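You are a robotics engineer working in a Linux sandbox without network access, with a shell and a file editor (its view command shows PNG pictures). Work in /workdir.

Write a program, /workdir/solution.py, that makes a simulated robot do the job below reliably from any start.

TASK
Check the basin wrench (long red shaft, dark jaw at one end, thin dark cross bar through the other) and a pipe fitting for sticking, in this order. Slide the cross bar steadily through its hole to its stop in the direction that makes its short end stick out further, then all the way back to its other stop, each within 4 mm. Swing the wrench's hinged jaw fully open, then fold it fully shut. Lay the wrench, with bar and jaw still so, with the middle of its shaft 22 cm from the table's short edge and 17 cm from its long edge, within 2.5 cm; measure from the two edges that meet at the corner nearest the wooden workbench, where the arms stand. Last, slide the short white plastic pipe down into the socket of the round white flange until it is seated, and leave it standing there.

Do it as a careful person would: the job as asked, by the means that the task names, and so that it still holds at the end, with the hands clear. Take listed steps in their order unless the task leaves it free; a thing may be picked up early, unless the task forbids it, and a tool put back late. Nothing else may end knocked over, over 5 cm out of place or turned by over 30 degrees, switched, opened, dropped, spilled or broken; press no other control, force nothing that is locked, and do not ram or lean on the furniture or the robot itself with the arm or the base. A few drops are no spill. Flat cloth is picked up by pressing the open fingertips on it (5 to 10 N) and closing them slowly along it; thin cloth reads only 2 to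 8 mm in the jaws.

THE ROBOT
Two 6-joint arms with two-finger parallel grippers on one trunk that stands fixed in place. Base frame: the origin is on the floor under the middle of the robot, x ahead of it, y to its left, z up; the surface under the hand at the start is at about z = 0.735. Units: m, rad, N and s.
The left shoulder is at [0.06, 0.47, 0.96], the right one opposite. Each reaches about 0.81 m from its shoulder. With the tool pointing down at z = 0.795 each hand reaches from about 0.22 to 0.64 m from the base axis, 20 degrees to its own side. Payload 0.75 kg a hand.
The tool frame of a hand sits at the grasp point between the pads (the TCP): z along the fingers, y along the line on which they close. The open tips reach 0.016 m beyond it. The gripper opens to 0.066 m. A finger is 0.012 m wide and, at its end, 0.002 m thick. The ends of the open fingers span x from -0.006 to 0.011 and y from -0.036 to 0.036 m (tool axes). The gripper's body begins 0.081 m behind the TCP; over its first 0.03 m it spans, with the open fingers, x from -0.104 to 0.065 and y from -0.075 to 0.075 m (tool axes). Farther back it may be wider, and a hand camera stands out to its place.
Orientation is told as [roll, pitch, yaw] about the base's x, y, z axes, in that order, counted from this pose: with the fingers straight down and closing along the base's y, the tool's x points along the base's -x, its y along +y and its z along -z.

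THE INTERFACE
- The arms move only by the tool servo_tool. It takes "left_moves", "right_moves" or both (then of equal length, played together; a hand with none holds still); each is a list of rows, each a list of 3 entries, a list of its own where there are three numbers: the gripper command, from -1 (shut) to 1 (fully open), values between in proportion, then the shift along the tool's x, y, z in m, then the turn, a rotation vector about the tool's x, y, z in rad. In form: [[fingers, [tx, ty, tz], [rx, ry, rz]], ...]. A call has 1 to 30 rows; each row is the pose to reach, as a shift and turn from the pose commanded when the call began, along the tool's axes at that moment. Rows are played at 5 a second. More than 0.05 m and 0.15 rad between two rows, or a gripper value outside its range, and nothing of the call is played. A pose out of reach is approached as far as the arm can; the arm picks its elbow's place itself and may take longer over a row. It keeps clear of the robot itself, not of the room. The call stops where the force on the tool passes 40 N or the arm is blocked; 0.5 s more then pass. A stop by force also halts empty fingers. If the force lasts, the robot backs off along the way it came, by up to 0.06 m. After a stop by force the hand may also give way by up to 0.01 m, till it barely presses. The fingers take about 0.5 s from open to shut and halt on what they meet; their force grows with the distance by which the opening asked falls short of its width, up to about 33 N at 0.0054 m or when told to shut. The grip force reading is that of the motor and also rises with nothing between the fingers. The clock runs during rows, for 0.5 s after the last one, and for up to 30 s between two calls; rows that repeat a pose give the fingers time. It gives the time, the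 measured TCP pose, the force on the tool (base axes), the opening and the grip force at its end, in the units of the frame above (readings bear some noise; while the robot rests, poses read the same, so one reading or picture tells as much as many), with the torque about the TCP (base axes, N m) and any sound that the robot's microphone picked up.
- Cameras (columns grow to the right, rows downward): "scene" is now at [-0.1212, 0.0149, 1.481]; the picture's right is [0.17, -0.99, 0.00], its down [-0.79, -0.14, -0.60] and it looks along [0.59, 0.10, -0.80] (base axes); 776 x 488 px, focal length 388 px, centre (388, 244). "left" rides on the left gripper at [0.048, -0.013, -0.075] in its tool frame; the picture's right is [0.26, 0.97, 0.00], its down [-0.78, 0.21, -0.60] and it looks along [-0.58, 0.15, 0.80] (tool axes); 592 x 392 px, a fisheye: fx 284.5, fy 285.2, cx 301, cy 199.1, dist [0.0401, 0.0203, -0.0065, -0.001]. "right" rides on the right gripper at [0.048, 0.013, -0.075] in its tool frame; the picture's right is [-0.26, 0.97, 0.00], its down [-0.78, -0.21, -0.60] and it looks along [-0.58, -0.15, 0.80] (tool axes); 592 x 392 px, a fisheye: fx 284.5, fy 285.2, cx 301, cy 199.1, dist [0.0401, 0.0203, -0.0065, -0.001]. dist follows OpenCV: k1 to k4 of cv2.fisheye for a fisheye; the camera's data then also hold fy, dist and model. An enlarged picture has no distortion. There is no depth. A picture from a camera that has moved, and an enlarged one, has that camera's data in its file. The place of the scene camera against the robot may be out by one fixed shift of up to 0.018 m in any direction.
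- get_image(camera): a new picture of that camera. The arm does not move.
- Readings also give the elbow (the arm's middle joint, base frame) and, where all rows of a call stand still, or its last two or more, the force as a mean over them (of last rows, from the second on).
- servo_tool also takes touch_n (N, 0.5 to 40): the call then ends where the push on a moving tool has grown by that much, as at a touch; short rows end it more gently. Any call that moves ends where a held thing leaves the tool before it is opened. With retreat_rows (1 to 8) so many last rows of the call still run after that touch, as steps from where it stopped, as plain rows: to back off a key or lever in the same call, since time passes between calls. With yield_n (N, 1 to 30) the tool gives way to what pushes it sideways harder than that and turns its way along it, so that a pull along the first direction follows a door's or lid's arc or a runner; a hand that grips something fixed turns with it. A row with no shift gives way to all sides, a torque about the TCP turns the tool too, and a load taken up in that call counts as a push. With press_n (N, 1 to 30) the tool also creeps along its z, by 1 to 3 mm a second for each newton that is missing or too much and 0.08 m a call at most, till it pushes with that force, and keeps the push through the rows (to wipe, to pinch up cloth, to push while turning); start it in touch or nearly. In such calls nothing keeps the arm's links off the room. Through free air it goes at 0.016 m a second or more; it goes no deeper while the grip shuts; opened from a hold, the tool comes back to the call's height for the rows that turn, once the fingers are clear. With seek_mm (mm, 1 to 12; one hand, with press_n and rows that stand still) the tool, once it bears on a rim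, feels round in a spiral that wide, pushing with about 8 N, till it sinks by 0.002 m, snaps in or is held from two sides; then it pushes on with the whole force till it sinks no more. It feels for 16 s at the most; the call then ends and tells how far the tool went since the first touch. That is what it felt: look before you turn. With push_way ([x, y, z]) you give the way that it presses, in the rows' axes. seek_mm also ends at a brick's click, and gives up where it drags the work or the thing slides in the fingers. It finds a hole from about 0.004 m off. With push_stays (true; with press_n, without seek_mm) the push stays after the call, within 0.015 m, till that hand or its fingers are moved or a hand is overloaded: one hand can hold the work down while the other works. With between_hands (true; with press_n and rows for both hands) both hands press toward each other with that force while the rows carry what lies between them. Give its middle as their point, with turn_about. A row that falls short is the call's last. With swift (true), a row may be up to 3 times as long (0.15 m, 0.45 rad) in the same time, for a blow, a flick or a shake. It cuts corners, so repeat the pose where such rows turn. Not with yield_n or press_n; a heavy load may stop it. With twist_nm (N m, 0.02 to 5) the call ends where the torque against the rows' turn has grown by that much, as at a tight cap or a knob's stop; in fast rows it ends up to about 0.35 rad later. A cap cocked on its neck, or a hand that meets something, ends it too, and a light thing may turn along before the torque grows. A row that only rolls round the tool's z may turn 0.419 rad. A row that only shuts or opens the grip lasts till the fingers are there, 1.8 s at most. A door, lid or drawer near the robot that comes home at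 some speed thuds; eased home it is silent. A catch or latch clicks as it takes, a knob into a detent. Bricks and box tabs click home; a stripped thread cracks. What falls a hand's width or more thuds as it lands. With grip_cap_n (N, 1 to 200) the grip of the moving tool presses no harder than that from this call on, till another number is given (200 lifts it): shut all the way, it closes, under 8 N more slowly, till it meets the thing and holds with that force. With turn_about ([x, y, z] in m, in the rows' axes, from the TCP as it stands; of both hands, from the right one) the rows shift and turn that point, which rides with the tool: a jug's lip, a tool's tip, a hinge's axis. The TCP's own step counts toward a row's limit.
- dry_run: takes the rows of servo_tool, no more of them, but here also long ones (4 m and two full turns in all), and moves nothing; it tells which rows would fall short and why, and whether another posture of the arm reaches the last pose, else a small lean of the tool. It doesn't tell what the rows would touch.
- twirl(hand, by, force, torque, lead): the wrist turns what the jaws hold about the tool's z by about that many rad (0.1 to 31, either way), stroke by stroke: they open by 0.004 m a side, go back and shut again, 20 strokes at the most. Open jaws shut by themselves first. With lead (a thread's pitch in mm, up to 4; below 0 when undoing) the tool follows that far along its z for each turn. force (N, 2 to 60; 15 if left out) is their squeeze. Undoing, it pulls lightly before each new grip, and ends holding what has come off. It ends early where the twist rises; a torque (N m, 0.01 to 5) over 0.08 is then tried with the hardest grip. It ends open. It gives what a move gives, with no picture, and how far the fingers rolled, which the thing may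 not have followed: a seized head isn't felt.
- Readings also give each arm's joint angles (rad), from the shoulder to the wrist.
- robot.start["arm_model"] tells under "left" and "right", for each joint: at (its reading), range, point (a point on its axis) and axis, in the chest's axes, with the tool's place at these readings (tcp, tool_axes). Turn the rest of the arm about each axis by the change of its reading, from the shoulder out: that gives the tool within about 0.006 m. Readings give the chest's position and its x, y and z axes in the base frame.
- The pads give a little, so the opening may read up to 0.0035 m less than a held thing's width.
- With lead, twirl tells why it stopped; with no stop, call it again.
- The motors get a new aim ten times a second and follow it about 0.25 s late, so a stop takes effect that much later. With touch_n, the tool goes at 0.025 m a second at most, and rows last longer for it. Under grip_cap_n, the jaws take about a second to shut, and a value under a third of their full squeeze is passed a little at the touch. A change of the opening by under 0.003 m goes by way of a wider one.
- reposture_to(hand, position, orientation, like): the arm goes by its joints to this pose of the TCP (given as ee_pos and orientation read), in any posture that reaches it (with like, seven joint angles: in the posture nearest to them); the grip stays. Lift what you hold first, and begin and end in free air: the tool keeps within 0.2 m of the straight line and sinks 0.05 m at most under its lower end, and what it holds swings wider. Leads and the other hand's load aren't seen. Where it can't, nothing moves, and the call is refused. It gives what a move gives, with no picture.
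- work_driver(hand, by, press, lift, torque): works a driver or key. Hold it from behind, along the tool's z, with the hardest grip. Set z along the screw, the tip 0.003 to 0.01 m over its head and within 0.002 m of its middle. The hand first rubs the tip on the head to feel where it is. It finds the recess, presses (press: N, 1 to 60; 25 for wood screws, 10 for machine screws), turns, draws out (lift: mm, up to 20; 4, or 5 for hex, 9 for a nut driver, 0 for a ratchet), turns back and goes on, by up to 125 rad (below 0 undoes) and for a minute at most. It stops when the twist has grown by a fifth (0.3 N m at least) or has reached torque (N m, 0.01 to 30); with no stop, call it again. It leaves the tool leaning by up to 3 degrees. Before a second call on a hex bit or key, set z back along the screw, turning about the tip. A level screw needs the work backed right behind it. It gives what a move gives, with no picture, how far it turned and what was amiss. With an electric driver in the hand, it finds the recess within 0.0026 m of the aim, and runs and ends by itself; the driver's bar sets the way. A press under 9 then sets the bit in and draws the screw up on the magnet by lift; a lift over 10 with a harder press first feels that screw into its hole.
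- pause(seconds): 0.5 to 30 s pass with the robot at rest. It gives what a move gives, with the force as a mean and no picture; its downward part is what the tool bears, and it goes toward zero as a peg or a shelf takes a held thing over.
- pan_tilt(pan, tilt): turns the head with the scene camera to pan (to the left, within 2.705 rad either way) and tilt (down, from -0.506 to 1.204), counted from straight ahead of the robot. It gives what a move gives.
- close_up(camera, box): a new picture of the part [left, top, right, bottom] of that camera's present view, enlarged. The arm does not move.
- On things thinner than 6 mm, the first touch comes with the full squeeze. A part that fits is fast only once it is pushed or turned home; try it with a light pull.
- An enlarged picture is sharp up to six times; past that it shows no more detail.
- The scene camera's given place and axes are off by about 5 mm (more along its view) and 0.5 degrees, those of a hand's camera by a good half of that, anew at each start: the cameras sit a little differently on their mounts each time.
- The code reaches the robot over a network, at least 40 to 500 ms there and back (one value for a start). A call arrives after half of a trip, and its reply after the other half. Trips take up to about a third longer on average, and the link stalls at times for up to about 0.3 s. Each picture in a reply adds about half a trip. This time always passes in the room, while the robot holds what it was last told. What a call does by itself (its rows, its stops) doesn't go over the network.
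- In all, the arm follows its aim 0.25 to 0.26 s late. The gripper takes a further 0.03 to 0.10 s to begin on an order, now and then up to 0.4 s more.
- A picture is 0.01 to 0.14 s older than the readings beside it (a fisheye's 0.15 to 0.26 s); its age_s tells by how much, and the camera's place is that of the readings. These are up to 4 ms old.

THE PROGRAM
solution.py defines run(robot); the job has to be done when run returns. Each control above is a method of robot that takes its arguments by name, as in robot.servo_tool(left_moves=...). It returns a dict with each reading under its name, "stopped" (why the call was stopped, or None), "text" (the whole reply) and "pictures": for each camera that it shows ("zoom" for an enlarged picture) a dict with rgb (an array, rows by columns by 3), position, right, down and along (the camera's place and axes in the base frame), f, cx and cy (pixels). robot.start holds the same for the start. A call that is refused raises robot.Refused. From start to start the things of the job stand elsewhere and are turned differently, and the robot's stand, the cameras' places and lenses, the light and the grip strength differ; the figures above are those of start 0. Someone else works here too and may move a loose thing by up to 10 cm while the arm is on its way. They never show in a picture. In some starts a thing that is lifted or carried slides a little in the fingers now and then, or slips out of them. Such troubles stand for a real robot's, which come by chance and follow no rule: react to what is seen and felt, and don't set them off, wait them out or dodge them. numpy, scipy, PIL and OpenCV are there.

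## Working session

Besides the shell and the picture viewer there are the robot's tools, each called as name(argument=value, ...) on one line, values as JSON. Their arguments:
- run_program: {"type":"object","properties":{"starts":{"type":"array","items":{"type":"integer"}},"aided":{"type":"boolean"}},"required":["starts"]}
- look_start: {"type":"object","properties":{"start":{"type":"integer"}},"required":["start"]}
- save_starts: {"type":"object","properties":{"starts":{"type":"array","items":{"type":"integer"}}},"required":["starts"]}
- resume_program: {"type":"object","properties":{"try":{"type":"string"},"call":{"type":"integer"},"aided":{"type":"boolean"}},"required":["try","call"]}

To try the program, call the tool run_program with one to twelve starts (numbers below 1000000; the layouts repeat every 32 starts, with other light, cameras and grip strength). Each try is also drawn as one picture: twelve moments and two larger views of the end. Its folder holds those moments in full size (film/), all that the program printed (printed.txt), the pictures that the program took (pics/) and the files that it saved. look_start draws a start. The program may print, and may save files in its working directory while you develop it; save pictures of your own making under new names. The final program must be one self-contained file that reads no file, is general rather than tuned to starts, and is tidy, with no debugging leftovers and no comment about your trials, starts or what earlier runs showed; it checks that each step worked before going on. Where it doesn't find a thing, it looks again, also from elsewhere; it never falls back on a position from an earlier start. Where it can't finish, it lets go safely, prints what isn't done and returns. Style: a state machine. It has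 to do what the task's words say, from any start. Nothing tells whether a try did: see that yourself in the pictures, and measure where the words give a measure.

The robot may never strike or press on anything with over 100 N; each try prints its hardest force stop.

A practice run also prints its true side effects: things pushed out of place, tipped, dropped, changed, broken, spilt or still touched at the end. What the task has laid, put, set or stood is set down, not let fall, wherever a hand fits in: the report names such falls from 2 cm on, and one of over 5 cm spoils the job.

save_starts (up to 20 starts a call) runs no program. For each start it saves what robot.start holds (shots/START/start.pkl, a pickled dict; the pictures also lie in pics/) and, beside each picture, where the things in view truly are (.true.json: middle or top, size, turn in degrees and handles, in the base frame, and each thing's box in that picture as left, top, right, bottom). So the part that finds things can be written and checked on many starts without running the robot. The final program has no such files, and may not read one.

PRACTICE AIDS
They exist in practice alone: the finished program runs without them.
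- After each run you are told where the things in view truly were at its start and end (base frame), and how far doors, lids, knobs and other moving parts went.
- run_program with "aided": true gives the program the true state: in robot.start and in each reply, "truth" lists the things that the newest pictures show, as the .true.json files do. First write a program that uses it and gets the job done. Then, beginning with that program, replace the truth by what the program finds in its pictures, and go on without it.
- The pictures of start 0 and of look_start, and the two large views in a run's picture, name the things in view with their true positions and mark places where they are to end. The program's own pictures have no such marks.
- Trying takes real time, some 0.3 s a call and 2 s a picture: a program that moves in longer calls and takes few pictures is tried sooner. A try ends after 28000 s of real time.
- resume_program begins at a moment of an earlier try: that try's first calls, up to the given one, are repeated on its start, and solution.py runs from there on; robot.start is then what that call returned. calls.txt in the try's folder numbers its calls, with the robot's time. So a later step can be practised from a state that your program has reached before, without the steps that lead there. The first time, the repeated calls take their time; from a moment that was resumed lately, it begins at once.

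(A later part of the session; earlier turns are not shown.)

```bash
cd /workdir; ls; wc -l src/*; cat tools/build.sh; cat src/a_geo.py
```

```text
__pycache__
pics
runs
scratch
shots
solution.py
src
start0
tools
  177 src/a_geo.py
  135 src/b_fit.py
  314 src/c_arm.py
  282 src/d_things.py
  141 src/e_bench.py
  185 src/f_plan.py
  462 src/g_job.py
   56 src/z_dev.py
 1752 total
#!/bin/bash
# usage: build.sh [extra.py]   |   build.sh final   |   build.sh resume runs/NNN/ck_x.pkl
cd /workdir
if [ "$1" = final ]; then cat src/[a-y]_*.py | grep -v '# dev$' | sed 's/  # final$//' > solution.py
elif [ "$1" = resume ]; then cat src/[a-z]_*.py | grep -v '# final$' > solution.py
cat >> solution.py <<EOT
def run(robot):
    D = restore(Spy(robot), '/workdir/$2')
    D['job'].run_from(getattr(D['job'], D['name']))
EOT
else cat src/[a-z]_*.py $1 | grep -v '# final$' > solution.py; fi
python3 -m py_compile solution.py
import collections
import copy
import itertools
import time  # dev

import cv2
import numpy as np
from scipy.optimize import least_squares
from scipy.spatial.transform import Rotation

X, Y, Z = np.eye(3)
DOWN = np.diag([-1.0, 1.0, -1.0])
TABLE = 0.735


class Trouble(Exception):
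    """A step did not go as it should."""


# ---------------------------------------------------------------- geometry

def first_of(row):
    return row[0]


def norm(v):
    return np.linalg.norm(v, axis=-1)


def unit(v):
    v = np.asarray(v, float)
    return v / (norm(v)[..., None] + 1e-12)


def turn(rotvec):
    return cv2.Rodrigues(np.array(rotvec, float))[0]


def rotvec(R):
    return Rotation.from_matrix(R).as_rotvec()


def nearest_rotation(M):
    u, _, vt = np.linalg.svd(M)
    return u @ vt


def frame(R=np.eye(3), p=(0, 0, 0)):
    T = np.eye(4)
    T[:3, :3], T[:3, 3] = R, p
    return T


def flat_frame(x, y, z, yaw):
    return frame(turn(Z * yaw), (x, y, z))


def yaw_of(T):
    return np.arctan2(T[1, 0], T[0, 0])


def wrap(angle):
    return (angle + np.pi) % (2 * np.pi) - np.pi


def apply(T, points):
    return np.asarray(points, float) @ T[:3, :3].T + T[:3, 3]


def inv(T):
    return frame(T[:3, :3].T, -T[:3, :3].T @ T[:3, 3])


def shifted(T, d):
    return frame(T[:3, :3], T[:3, 3] + d)


def nudged(T, x):
    """T shifted by x[:3] and turned about its own origin by x[3:], both in the outer axes."""
    return frame(turn(x[3:6]) @ T[:3, :3], T[:3, 3] + x[:3])


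def swung(T, point, rotation):
    """T turned about a point."""
    R = turn(rotation)
    return frame(R, point - R @ point) @ T


def gap(A, B):
    """The shift and turn that nudge A to B."""
    return np.r_[B[:3, 3] - A[:3, 3], rotvec(B[:3, :3] @ A[:3, :3].T)]


def between(A, B, step=0.01, angle=0.05):
    """Poses on the straight way from A to B, without A."""
    g = gap(A, B)
    n = int(max(1, np.ceil(norm(g[:3]) / step), np.ceil(norm(g[3:]) / angle)))
    return [nudged(A, g * i / n) for i in range(1, n + 1)]


def ring(centre, axis, radius, n=32):
    a = unit(axis)
    u = unit(np.cross(a, Z if abs(a[2]) < 0.9 else X))
    t = np.linspace(0, 2 * np.pi, n, endpoint=False)[:, None]
    return np.asarray(centre, float) + radius * (np.cos(t) * u + np.sin(t) * np.cross(a, u))


def rod(a, b, radius, n=32):
    d = np.subtract(b, a)
    return np.vstack([ring(a, d, radius, n), ring(b, d, radius, n)])


def prism(outline, z0, z1):
    return np.array([(x, y, z) for x, y in outline for z in (z0, z1)], float)


def whiteness(rgb):
    """The colour of the lit table: that of a picture's bright parts."""
    colours = rgb[::4, ::4].reshape(-1, 3)
    return np.median(colours[colours.min(1) >= np.percentile(colours.min(1), 92)], 0)


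class View:
    """An enlarged (undistorted) picture with its camera."""

    def __init__(self, data):
        self.rgb = data['rgb']
        self.white = whiteness(self.rgb)
        self.f = float(data['f'])
        self.centre = np.array([data['cx'], data['cy']], float)
        axes = np.array([data['right'], data['down'], data['along']], float).T
        self.told = frame(nearest_rotation(axes), data['position'])
        self.pose = self.told
        self.joints = None
        self.blind = None
        self.features = None

    @property
    def eye(self):
        return self.pose[:3, 3]

    def local(self, points):
        return (np.asarray(points, float) - self.eye) @ self.pose[:3, :3]

    def project(self, points):
        q = self.local(points)
        return q[..., :2] / np.maximum(q[..., 2:], 0.01) * self.f + self.centre

    def local_ray(self, uv):
        m = (np.asarray(uv, float) - self.centre) / self.f
        return unit(np.concatenate([m, np.ones(m.shape[:-1] + (1,))], -1))

    def hit(self, uv, z):
        d = self.local_ray(uv) @ self.pose[:3, :3].T
        return self.eye + d * ((z - self.eye[2]) / d[..., 2])[..., None]

    def shows(self, points):
        uv, size = self.project(points), np.array(self.rgb.shape[1::-1])
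        ok = (self.local(points)[..., 2] > 0.03) & ((uv > 3) & (uv < size - 4)).all(-1)
        if self.blind is not None:
            i = np.clip(np.round(uv), 0, size - 1).astype(int)
            ok &= ~self.blind[i[..., 1], i[..., 0]]
        return ok

    def pixels(self):
        return np.dstack(np.meshgrid(*map(np.arange, self.rgb.shape[1::-1])))

    def from_above(self, middle, n, cell, z):
        """The picture laid on the plane z, n cells each way from the middle (rows run along y), and which cells it shows."""
        s = np.arange(-n, n + 1) * cell
        x, y = np.meshgrid(middle[0] + s, middle[1] + s)
        points = np.dstack([x, y, np.full(x.shape, z)])
        uv = np.clip(self.project(points), -9999, 9999).astype(np.float32)
        smooth = cv2.GaussianBlur(self.rgb, (0, 0), max(0.3, 0.3 * cell * self.f / norm(points[n, n] - self.eye)))
        return cv2.remap(smooth, uv[..., 0], uv[..., 1], cv2.INTER_LINEAR, borderMode=cv2.BORDER_REPLICATE), self.shows(points)
```

```bash
cd /workdir; cat src/b_fit.py src/c_arm.py
```

```text
# ---------------------------------------------------------------- fitting models to pictures

RED, DARK, PALE, BRIGHT = range(4)


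def edge_features(rgb):
    """Redness, darkness, faint and plain brightness, each in units of a clear edge's slope."""
    L = np.log(cv2.GaussianBlur(rgb.astype(np.float32), (0, 0), 1.0) + 6)
    light = L.mean(2)
    return np.dstack([(L[..., 0] - L[..., 1]) / 0.06, -light / 0.025, light / 0.006, light / 0.05])


def depth_in(hull, points):
    """How far 2D points lie inside a convex polygon (negative outside)."""
    e = unit(np.roll(hull, -1, 0) - hull)
    d = points[:, None] - hull
    return (e[:, 0] * d[..., 1] - e[:, 1] * d[..., 0]).min(1)


def along_polygon(corners, step):
    sides = np.roll(corners, -1, 0) - corners
    ends = np.r_[0, np.cumsum(norm(sides))]
    s = np.arange(step / 2, ends[-1], step)
    i = np.searchsorted(ends, s, 'right') - 1
    tangents = unit(sides[i])
    return corners[i] + tangents * (s - ends[i])[:, None], tangents


def outline(view, bodies, poses):
    """Edge points as rows of body, point, tangent (in the body's frame) and kind.

    A body is a list of convex parts: corners, kind, spacing of edge points and, for a mere rim, the way it faces.
    Solid parts hide each other; a rim is hidden by later bodies alone."""
    hulls = []
    for b, (parts, T) in enumerate(zip(bodies, poses)):
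        for corners, kind, step, *facing in parts:
            world = apply(T, corners)
            if facing and unit(view.eye - world[0]) @ T[:3, :3] @ facing[0] < 0.15:
                continue
            uv = view.project(world)
            i = cv2.convexHull(uv.astype(np.float32), returnPoints=False).ravel()
            if len(i) > 2:
                hulls.append((b, corners[i], uv[i], kind, step, not facing))
    rows = [np.zeros((0, 8))]
    for n, (b, corners, _, kind, step, solid) in enumerate(hulls):
        points, tangents = along_polygon(corners, step)
        uv = view.project(apply(poses[b], points))
        ok = np.ones(len(uv), bool)
        for m, other in enumerate(hulls):
            if m != n and other[5] and (solid or other[0] > b):
                ok &= depth_in(other[2], uv) < -0.05
        rows.append(np.c_[np.full(len(uv), b), points, tangents, np.full(len(uv), kind)][ok])
    return np.vstack(rows)


def placed(samples, poses, ahead=0.0):
    world = np.empty((len(samples), 3))
    for b, T in enumerate(poses):
        mine = samples[:, 0] == b
        world[mine] = apply(T, samples[mine, 1:4] + ahead * samples[mine, 4:7])
    return world


def find_edges(view, samples, poses, reach):
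    """For each edge point: pixel, normal, pixels per metre, and the offsets and strengths of nearby edges."""
    world = placed(samples, poses)
    uv = view.project(world)
    tangent = view.project(placed(samples, poses, 0.001)) - uv
    normal = unit(np.c_[tangent[:, 1], -tangent[:, 0]])
    scale = view.f / view.local(world)[:, 2]
    span = int(np.clip(reach * np.median(scale), 4, 90))
    steps = np.arange(-span - 5, span + 6)
    kind = samples[:, 7].astype(int)
    if view.features is None:
        view.features = edge_features(view.rgb)
    profile = 0
    for k in np.linspace(-1, 1, 7):
        mid = uv + tangent * k * np.where(kind == RED, 4.0, 0.8)[:, None]
        q = (mid[:, None] + steps[:, None] * normal[:, None]).astype(np.float32)
        strip = cv2.remap(view.features, q[..., 0], q[..., 1], cv2.INTER_LINEAR, borderMode=cv2.BORDER_REPLICATE)
        profile = profile + strip[np.arange(len(uv)), :, kind] / 7
    slope = (profile[:, :-2] - profile[:, 2:]) / 2
    sharp = slope - cv2.filter2D(slope, -1, np.array([[0.5, 0, 0, 0, 0, 0, 0, 0, 0.5]]), borderType=cv2.BORDER_REPLICATE)
    slope = np.where((kind == PALE)[:, None], np.clip(sharp * np.sign(slope), 0, 2 * np.abs(slope)), slope)[:, 3:-3]
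    a, b, c = slope[:, :-2], slope[:, 1:-1], slope[:, 2:]
    peak = (b > a) & (b >= c) & (b > 0.3)
    strength = np.where(peak, b * b / (1 + b * b), 0)
    offset = steps[5:-5] + np.where(peak, 0.5 * (a - c) / np.minimum(a - 2 * b + c, -1e-6), 0)
    best = np.argsort(-strength, 1)[:, :6]
    return uv, normal, scale, np.take_along_axis(offset, best, 1), np.take_along_axis(strength, best, 1)


class Fit:
    """Moves a model till its outline lies on the pictures' edges.

    poses_of(x) gives the bodies' poses; spread tells how far each part of x may be from the guess."""

    def __init__(self, views, bodies, poses_of, guess, spread, reaches=(0.008, 0.004, 0.002)):
        guess, spread = np.array(guess, float), np.array(spread, float)
        free = np.flatnonzero(spread > 0)
        prior = np.diag(spread[free] ** -2.0)
        self.x, self.doubt = guess.copy(), spread.copy()
        self.samples, self.hit = np.zeros((0, 8)), np.zeros(0)
        for reach in reaches:
            poses = poses_of(self.x)
            moved = [poses_of(self.x + 1e-5 * (np.arange(len(guess)) == j)) for j in free]
            rows = []
            for v, view in enumerate(views):
                samples = outline(view, bodies, poses)
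                samples = samples[view.shows(placed(samples, poses))]
                if len(samples):
                    uv, normal, scale, offset, strength = find_edges(view, samples, poses, reach)
                    J = np.stack([((view.project(placed(samples, m)) - uv) * normal).sum(1) / 1e-5 for m in moved], 1)
                    rows.append((J, offset, strength, scale, samples, np.c_[np.full(len(uv), v), uv, normal]))
            if not rows:
                return
            J, offset, strength, scale, self.samples, self.marks = (np.concatenate(c) for c in zip(*rows))
            dx = np.zeros(len(free))
            for s in np.geomspace(reach / 2, max(reach / 10, 0.0002), 14):
                sigma = np.maximum(s * scale, 0.8)
                w = strength * np.exp(-0.5 * ((offset - (J @ dx)[:, None]) / sigma[:, None]) ** 2)
                w *= (0.3 / sigma ** 2 / (w.sum(1) + 0.15))[:, None]
                A = prior + J.T @ (J * w.sum(1)[:, None])
                dx = np.linalg.solve(A, J.T @ (w * offset).sum(1) + prior @ (guess - self.x)[free])
            self.x[free] += dx
            self.doubt[free] = np.sqrt(np.diag(np.linalg.inv(A)))
            near = np.abs(offset - (J @ dx)[:, None]) < np.maximum(0.0007 * scale, 1.5)[:, None]
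            self.hit = (strength * near).max(1)

    def support(self, body=None, least=12):
        """The share of a body's outline that lies on edges; 0 if too little of it is in view."""
        hit = self.hit if body is None else self.hit[self.samples[:, 0] == body]
        return hit.sum() / max(len(hit), least) if len(hit) >= least / 2 else 0.0


# ---------------------------------------------------------------- the arms

JOINTS = [0, 1, 3, 4, 5, 6]
OPEN = 0.066
TIP = 0.016
FINGERTIPS = np.array([[0.004, -OPEN / 2, TIP], [0.004, OPEN / 2, TIP]])
WEDGE = np.array([(0.0086, 0, TIP), (-0.0012, 0, TIP), (0.0086, 0.0014, TIP), (0.0133, 0.002, -0.008),
                  (0.0133, 0.0124, -0.008), (-0.0093, 0.002, -0.008), (-0.0093, 0.0124, -0.008)])
FINGERS = [[((WEDGE + Y * OPEN / 2) * [1, side, 1], DARK, 0.0005) for side in (-1, 1)]]
HAND_BODY = np.array([(x, y, z) for x in (-0.104, -0.02, 0.065) for y in (-0.075, 0, 0.075) for z in (-0.081, -0.125)]
                     + [(x, y, -0.23) for x in (-0.05, 0.05) for y in (-0.05, 0.05)])
STAND_FRONT, STAND_TOP = 0.15, 0.835


class Chain:
    """The kinematics of one arm."""

    def __init__(self, model, chest):
        self.at = np.array(model['at'])[JOINTS]
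        self.range = np.array(model['range'])[JOINTS]
        self.points = apply(chest, np.array(model['point'])[JOINTS])
        self.axes = unit(np.array(model['axis'])[JOINTS]) @ chest[:3, :3].T
        self.tool = chest @ frame(nearest_rotation(np.array(model['tool_axes']).T), model['tcp'])
        T, J, points = self.forward(np.zeros(6))
        self.home = T, points, J[3:].T

    def forward(self, q):
        """The tool's pose, the Jacobian and the joints' places."""
        T = np.eye(4)
        points, axes = np.empty((2, 6, 3))
        for j, (a, p, d) in enumerate(zip(self.axes, self.points, q - self.at)):
            points[j], axes[j] = T[:3, :3] @ p + T[:3, 3], T[:3, :3] @ a
            R = turn(a * d)
            T = T @ frame(R, p - R @ p)
        T = T @ self.tool
        return T, np.vstack([np.cross(axes, T[:3, 3] - points).T, axes.T]), points

    def pose(self, q):
        return self.forward(q)[0]

    def posture(self, T):
        """The joint angles that reach T with the elbow up and the wrist bent forward, or None."""
        home, points, axes = self.home
        shoulder, out = points[1], np.cross(axes[1], Z)
        upper, fore = points[2] - shoulder, points[4] - points[2]
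        wrist = apply(T @ inv(home), points[4]) - shoulder
        a, b, c = norm(upper), norm(fore), norm(wrist)
        if not abs(a - b) < c < a + b:
            return None
        lean = np.arctan2(norm(wrist[:2]), wrist[2])
        q1 = np.arctan2(np.cross(out, wrist) @ axes[0], out @ wrist)
        q2 = lean - np.arccos((a * a + c * c - b * b) / (2 * a * c)) - np.arctan2(upper @ out, upper[2])
        q3 = lean + np.arccos((b * b + c * c - a * a) / (2 * b * c)) - np.arctan2(fore @ out, fore[2]) - q2
        basis = np.array([axes[3], axes[4], np.cross(axes[3], axes[4])])
        M = basis @ (turn(axes[0] * q1) @ turn(axes[1] * (q2 + q3))).T @ T[:3, :3] @ home[:3, :3].T @ basis.T
        q4, q5 = np.arctan2(M[1, 0], -M[2, 0]), np.arctan2(np.hypot(M[1, 0], M[2, 0]), M[0, 0])
        q6 = np.arctan2(M[0, 1], M[0, 2]) * np.sign(axes[3] @ axes[5])
        return np.array([q1, q2, q3, q4, q5, q6])

    def margin(self, q):
        return np.minimum(q - self.range[:, 0], self.range[:, 1] - q).min()


class Arm:
    """One arm. Poses are true ones: the joints' zero errors are taken out, and their friction is aimed past."""

    def __init__(self, robot, side):
        self.robot, self.side = robot, side
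        start = robot.start
        chest = frame(nearest_rotation(np.array(start['chest axes']).T), start['chest position'])
        self.chain = Chain(start['arm_model'][side], chest)
        self.shoulder = self.chain.points[1]
        self.base, self.zero = np.eye(4), np.zeros(6)
        self.fingers = 1.0
        self.read(start)
        self.mount = self.told_mount = inv(self.chain.pose(self.q)) @ View(start['pictures'][side]).told
        self.blind = None
        self.aim = self.q + self.lags(self.q).mean(0)

    def read(self, reply):
        side = self.side
        R = Rotation.from_euler('xyz', reply[side + '_orientation']).as_matrix() @ DOWN
        self.q = self.joints_at(frame(R, reply[side + '_ee_pos']), np.array(reply[side + '_joint angles'])[JOINTS])
        self.width = reply[side + '_grip_width']
        self.stopped = reply.get('stopped')

    def joints_at(self, T, near):
        A, J, _ = self.chain.forward(near)
        weight = np.array([5.0, 5, 5, 1, 1, 1])
        J = J * weight[:, None]
        return near + np.linalg.solve(J.T @ J + 0.003 * np.eye(6), J.T @ (gap(A, T) * weight))

    @property
    def pose(self):
        return self.base @ self.chain.pose(self.q + self.zero)

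    def azimuth(self, point):
        return np.arctan2(point[1] - self.shoulder[1], point[0] - self.shoulder[0])

    def lags(self, q):
        """How far the aim must lie from each joint to move it down, and to move it up its range."""
        T, _, points = self.chain.forward(q)
        reach = 0.5 * (norm((points[4] - points[1])[:2]) + norm((T[:3, 3] - points[1])[:2]))
        return np.array([[-0.0025, -0.011 - 0.06 * reach, -0.0135, -0.0035, -0.0045, -0.0025],
                         [0.0025, 0.0, 0.003, 0.0035, 0.0045, 0.0025]])

    def play(self, aims, fingers=None):
        """Sends joint aims as rows."""
        fingers = self.fingers if fingers is None else float(fingers)
        for k in range(0, len(aims), 30):
            back = inv(self.chain.pose(self.aim))
            steps = [back @ self.chain.pose(a) for a in aims[k:k + 30]]
            rows = [[fingers, D[:3, 3].tolist(), rotvec(D[:3, :3]).tolist()] for D in steps]
            self.read(self.robot.servo_tool(**{self.side + '_moves': rows}))
            self.fingers, self.aim = fingers, aims[k + len(rows) - 1]
            if self.stopped:
                self.aim = self.q.copy()
                raise Trouble('the %s arm was stopped: %s' % (self.side, self.stopped))

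    def run_joints(self, path, free=True):
        """Runs through true joint angles. In free air, where the arm ends tells where its aim lies."""
        aim, aims = self.aim, []
        held, way = self.q.copy(), np.zeros(6)
        for q in np.array(path) - self.zero:
            low, high = self.lags(q)
            moves = np.abs(q - held) > 0.001
            way = np.where(moves, np.sign(q - held), way)
            held = np.where(moves, q, held)
            target = np.where(moves, q + np.where(way > 0, high, low), aim)
            g = gap(self.chain.pose(aim), self.chain.pose(target))
            n = int(max(1, np.ceil(norm(g[:3]) / 0.045), np.ceil(norm(g[3:]) / 0.135)))
            aims += list(np.linspace(aim, target, n + 1)[1:])
            aim = target
        before = self.q, self.aim  # dev
        self.play(aims + [aim])
        keep('move', [], side=self.side, q0=before[0], aim0=before[1], aims=np.array(aims), path=np.array(path) - self.zero, q=self.q, way=way, free=free, width=self.width)  # dev
        if free:
            low, high = self.lags(self.q)
            self.aim = np.where(way != 0, self.q + np.where(way > 0, high, low), self.aim)

    def room(self, T):
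        """How far the hand's body keeps from the robot's stand and the arm's own foot."""
        points = apply(T, HAND_BODY)
        stand = np.maximum(points[:, 0] - STAND_FRONT, points[:, 2] - STAND_TOP)
        return min(stand.min(), norm((points - self.shoulder)[:, :2]).min() - 0.13)

    def strain(self, q):
        """Grows as a posture nears a joint's end, a straight elbow or wrist, or the stand; infinite where it is no good."""
        slack = np.array([(self.chain.margin(q - self.zero) - 0.03) / 0.25, (q[2] - 0.8) / 0.55,
                          (q[4] - 0.2) / 0.35, (self.room(self.chain.pose(q)) - 0.012) / 0.03])
        return np.inf if slack.min() < 0 else (np.maximum(0, 1 - slack) ** 2).sum()

    def joint_path(self, poses):
        """True joint angles for poses in a row, or None if the arm cannot run through them."""
        path, back = [], inv(self.base)
        for T in poses:
            q = self.chain.posture(back @ T)
            if q is None or self.chain.margin(q - self.zero) < 0.005 or (path and np.abs(q - path[-1]).max() > 2.0):
                return None
            path.append(q)
        return path

    def cost(self, poses):
        """How awkward it is to run through these poses; infinite if it cannot be done."""
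        path = self.joint_path(poses)
        return np.inf if path is None else max(map(self.strain, path))

    def travel(self, T, height=0.06, load=np.zeros((0, 3))):
        """Goes to T by turning the joints evenly. On the way the shoulder lifts the hand and its load
        (points in the tool's frame) to a height above the table."""
        def clearance(q):
            pose = self.chain.pose(q)
            return np.array([apply(pose, np.vstack([FINGERTIPS, HAND_BODY, load]))[:, 2].min() - TABLE, self.room(pose)])

        goal = self.joint_path([T])
        if goal is None:
            raise Trouble('a pose is out of the %s arm\'s reach' % self.side)
        start, end = self.q + self.zero, goal[0]
        distance = max(norm(gap(self.pose, T)[:3]) / 0.033, norm(end - start) / 0.13)
        n = int(distance * (1.5 if len(load) else 1)) + 3
        ease = (1 - np.cos(np.linspace(0, np.pi, n + 1)[1:])) / 4 + np.linspace(0, 0.5, n + 1)[1:]
        path = start + np.outer(ease, end - start)
        first, last = clearance(start), clearance(end)
        for i, q in enumerate(path[:-1], 1):
            least = np.min([[height, 0.05], first + 0.025 * i, last + 0.025 * (n - i)], 0)
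            while (clearance(q) < least).any() and q[1] > -0.8:
                q[1] -= 0.005
        self.run_joints(path)

    def follow(self, poses, free=True):
        path = self.joint_path([self.pose] + poses)
        if path is None:
            raise Trouble('a pose is out of the %s arm\'s reach' % self.side)
        self.run_joints(path[1:], free)

    def go(self, T, step=0.015, within=None, free=True):
        """Goes straight to T; with a tolerance, corrects till it is there."""
        self.follow(between(self.pose, T, step, step * 4 + 0.02), free)
        for _ in range(4):
            g = gap(self.pose, T)
            if within is None or max(norm(g[:3]), 0.08 * norm(g[3:])) < within:
                break
            self.follow([T])

    def grip(self, opening):
        """Sets the fingers; 0 shuts them hard."""
        self.play([self.aim] * 4, np.clip(2 * opening / OPEN - 1, -1, 1))

    def look(self, box=(60, 0, 540, 330)):
        view = View(self.robot.close_up(camera=self.side, box=list(box))['pictures']['zoom'])
        view.joints = self.joints_at(view.told @ inv(self.told_mount), self.q)
        self.place(view)
        view.blind = self.blind if self.fingers > 0.9 else self.finger_mask(view)
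        return view

    def place(self, view):
        view.pose = self.base @ self.chain.pose(view.joints + self.zero) @ self.mount

    def finger_mask(self, view):
        mask = np.zeros(view.rgb.shape[:2], np.uint8)
        for side in (-1, 1):
            corners = apply(view.pose @ inv(self.mount), (WEDGE + Y * self.width / 2) * [1, side, 1])
            cv2.fillConvexPoly(mask, cv2.convexHull(view.project(corners).astype(np.int32)), 1)
        return cv2.dilate(mask, np.ones((25, 25))) > 0

    def viewpoint(self, target, distance, yaw=0.0, pitch=0.0, roll=0.0):
        """A good pose to look at a target from, near the one asked for, or None. The yaw counts from straight out."""
        options = []
        for lean, short in itertools.product((0, -0.15, 0.15, -0.3, -0.45), (0, 0.05, 0.1)):
            out = turn(Z * self.azimuth(target))
            R = out @ turn(Y * lean) @ turn(Z * yaw) @ turn(Y * pitch) @ turn(X * roll) @ DOWN
            sight = self.mount[:3, 3] + self.mount[:3, :3] @ unit([0, -0.35, 1]) * distance
            T = frame(R, target - out @ X * short - R @ sight)
            if apply(T, np.vstack([FINGERTIPS, HAND_BODY]))[:, 2].min() > TABLE + 0.085:
                options.append((self.cost([T]) + 0.5 * abs(lean) + 3 * short, T))
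        cost, T = min(options, key=first_of, default=(np.inf, None))
        return T if np.isfinite(cost) else None

    def calibrate(self, views):
        """Finds the joints' zero errors and the camera's seat from points that the views share. Tells whether it could."""
        grey = np.array([cv2.cvtColor(v.rgb, cv2.COLOR_RGB2GRAY) for v in views])
        dark = cv2.morphologyEx((grey.max(0) < 75).astype(np.uint8), cv2.MORPH_OPEN, np.ones((3, 3)))
        patches = cv2.connectedComponents(cv2.dilate(dark, np.ones((13, 13))))[1]
        self.blind = np.isin(patches, patches[-1]) & (patches > 0)
        sift, equalise = cv2.SIFT_create(1500, contrastThreshold=0.008), cv2.createCLAHE(3, (6, 6))
        found = [sift.detectAndCompute(equalise.apply(g), (~self.blind).astype(np.uint8)) for g in grey]
        pairs = []
        for i, j in itertools.combinations(range(len(views)), 2):
            a, b = shared_points(found[i], found[j], views[i])
            pairs += [(i, j, *u, *v) for u, v in zip(views[i].local_ray(a), views[j].local_ray(b))]
        if len(pairs) < 200:
            return False
        pairs = np.array(pairs)
        first, second = pairs[:, :2].T.astype(int)
        tips = self.seen_fingertips(views)
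        spread = np.array([0.001, 0.003, 0.01, 0.1, 0.1, 0.2, 0.004, 0.004, 0.004, 0.005, 0.005, 0.005])

        def misses(x):
            mount = nudged(self.told_mount, x[6:])
            T = np.array([self.chain.pose(v.joints + x[:6]) @ mount for v in views])
            a = np.einsum('nij,nj->ni', T[first, :3, :3], pairs[:, 2:5])
            b = np.einsum('nij,nj->ni', T[second, :3, :3], pairs[:, 5:8])
            stride = T[second, :3, 3] - T[first, :3, 3]
            na, nb = np.cross(stride, a), np.cross(stride, b)
            pixels = (na * b).sum(1) / np.hypot(norm(na), norm(nb)) * views[0].f
            pixels = np.sign(pixels) * softness * np.sqrt(np.log1p((pixels / softness) ** 2))
            seat = [] if tips is None else (apply(mount, tips) - FINGERTIPS).ravel() / 0.0003
            return np.r_[pixels, seat, 2 * x / spread]

        x = np.zeros(12)
        for softness in (20, 4, 1):
            fit = least_squares(misses, x, x_scale=spread)
            x = fit.x
        log('calibrated', self.side, len(views), len(pairs), tips is not None, np.degrees(x[:6]).round(2), (x[6:9] * 1000).round(1), np.degrees(x[9:]).round(2), np.median(np.abs(fit.fun)).round(2))  # dev
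        if tips is None or np.median(np.abs(fit.fun)) > 0.5:
            return False
        self.base, self.zero, self.mount = np.eye(4), x[:6], nudged(self.told_mount, x[6:])
        for view in views:
            view.blind = self.blind
            self.place(view)
        return True

    def seen_fingertips(self, views):
        """The open fingertips in the camera's frame, from each pixel's brightest moment; None if they are unclear."""
        view = copy.copy(views[0])
        view.rgb = np.max([v.rgb for v in views], 0)
        view.pose, view.features = self.told_mount, None
        view.blind = np.min([norm(view.pixels() - uv) for uv in view.project(FINGERTIPS)], 0) > view.f / 6

        def poses(x):
            return [frame(turn(Z * x[3]), x[:3])]

        fit = Fit([view], FINGERS, poses, np.zeros(4), [0.005, 0.005, 0.005, 0.007], (0.012, 0.006, 0.003, 0.001))
        return view.local(apply(poses(fit.x)[0], FINGERTIPS)) if fit.support() > 0.7 else None


def shared_points(first, second, view):
    """The pixels of two pictures that show the same points."""
    none = np.zeros((2, 0, 2))
    if min(len(first[0]), len(second[0])) < 15:
        return none
    good = [a for a, b in cv2.BFMatcher().knnMatch(first[1], second[1], k=2) if a.distance < 0.75 * b.distance]
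    if len(good) < 15:
        return none
    a = np.array([first[0][m.queryIdx].pt for m in good])
    b = np.array([second[0][m.trainIdx].pt for m in good])
    K = np.array([[view.f, 0, view.centre[0]], [0, view.f, view.centre[1]], [0, 0, 1]])
    ok = cv2.findEssentialMat(a, b, K, cv2.RANSAC, 0.999, 0.8)[1]
    if ok is None or ok.sum() < 12:
        return none
    keep = np.flatnonzero(ok)[::max(1, int(ok.sum()) // 80)]
    return a[keep], b[keep]
```

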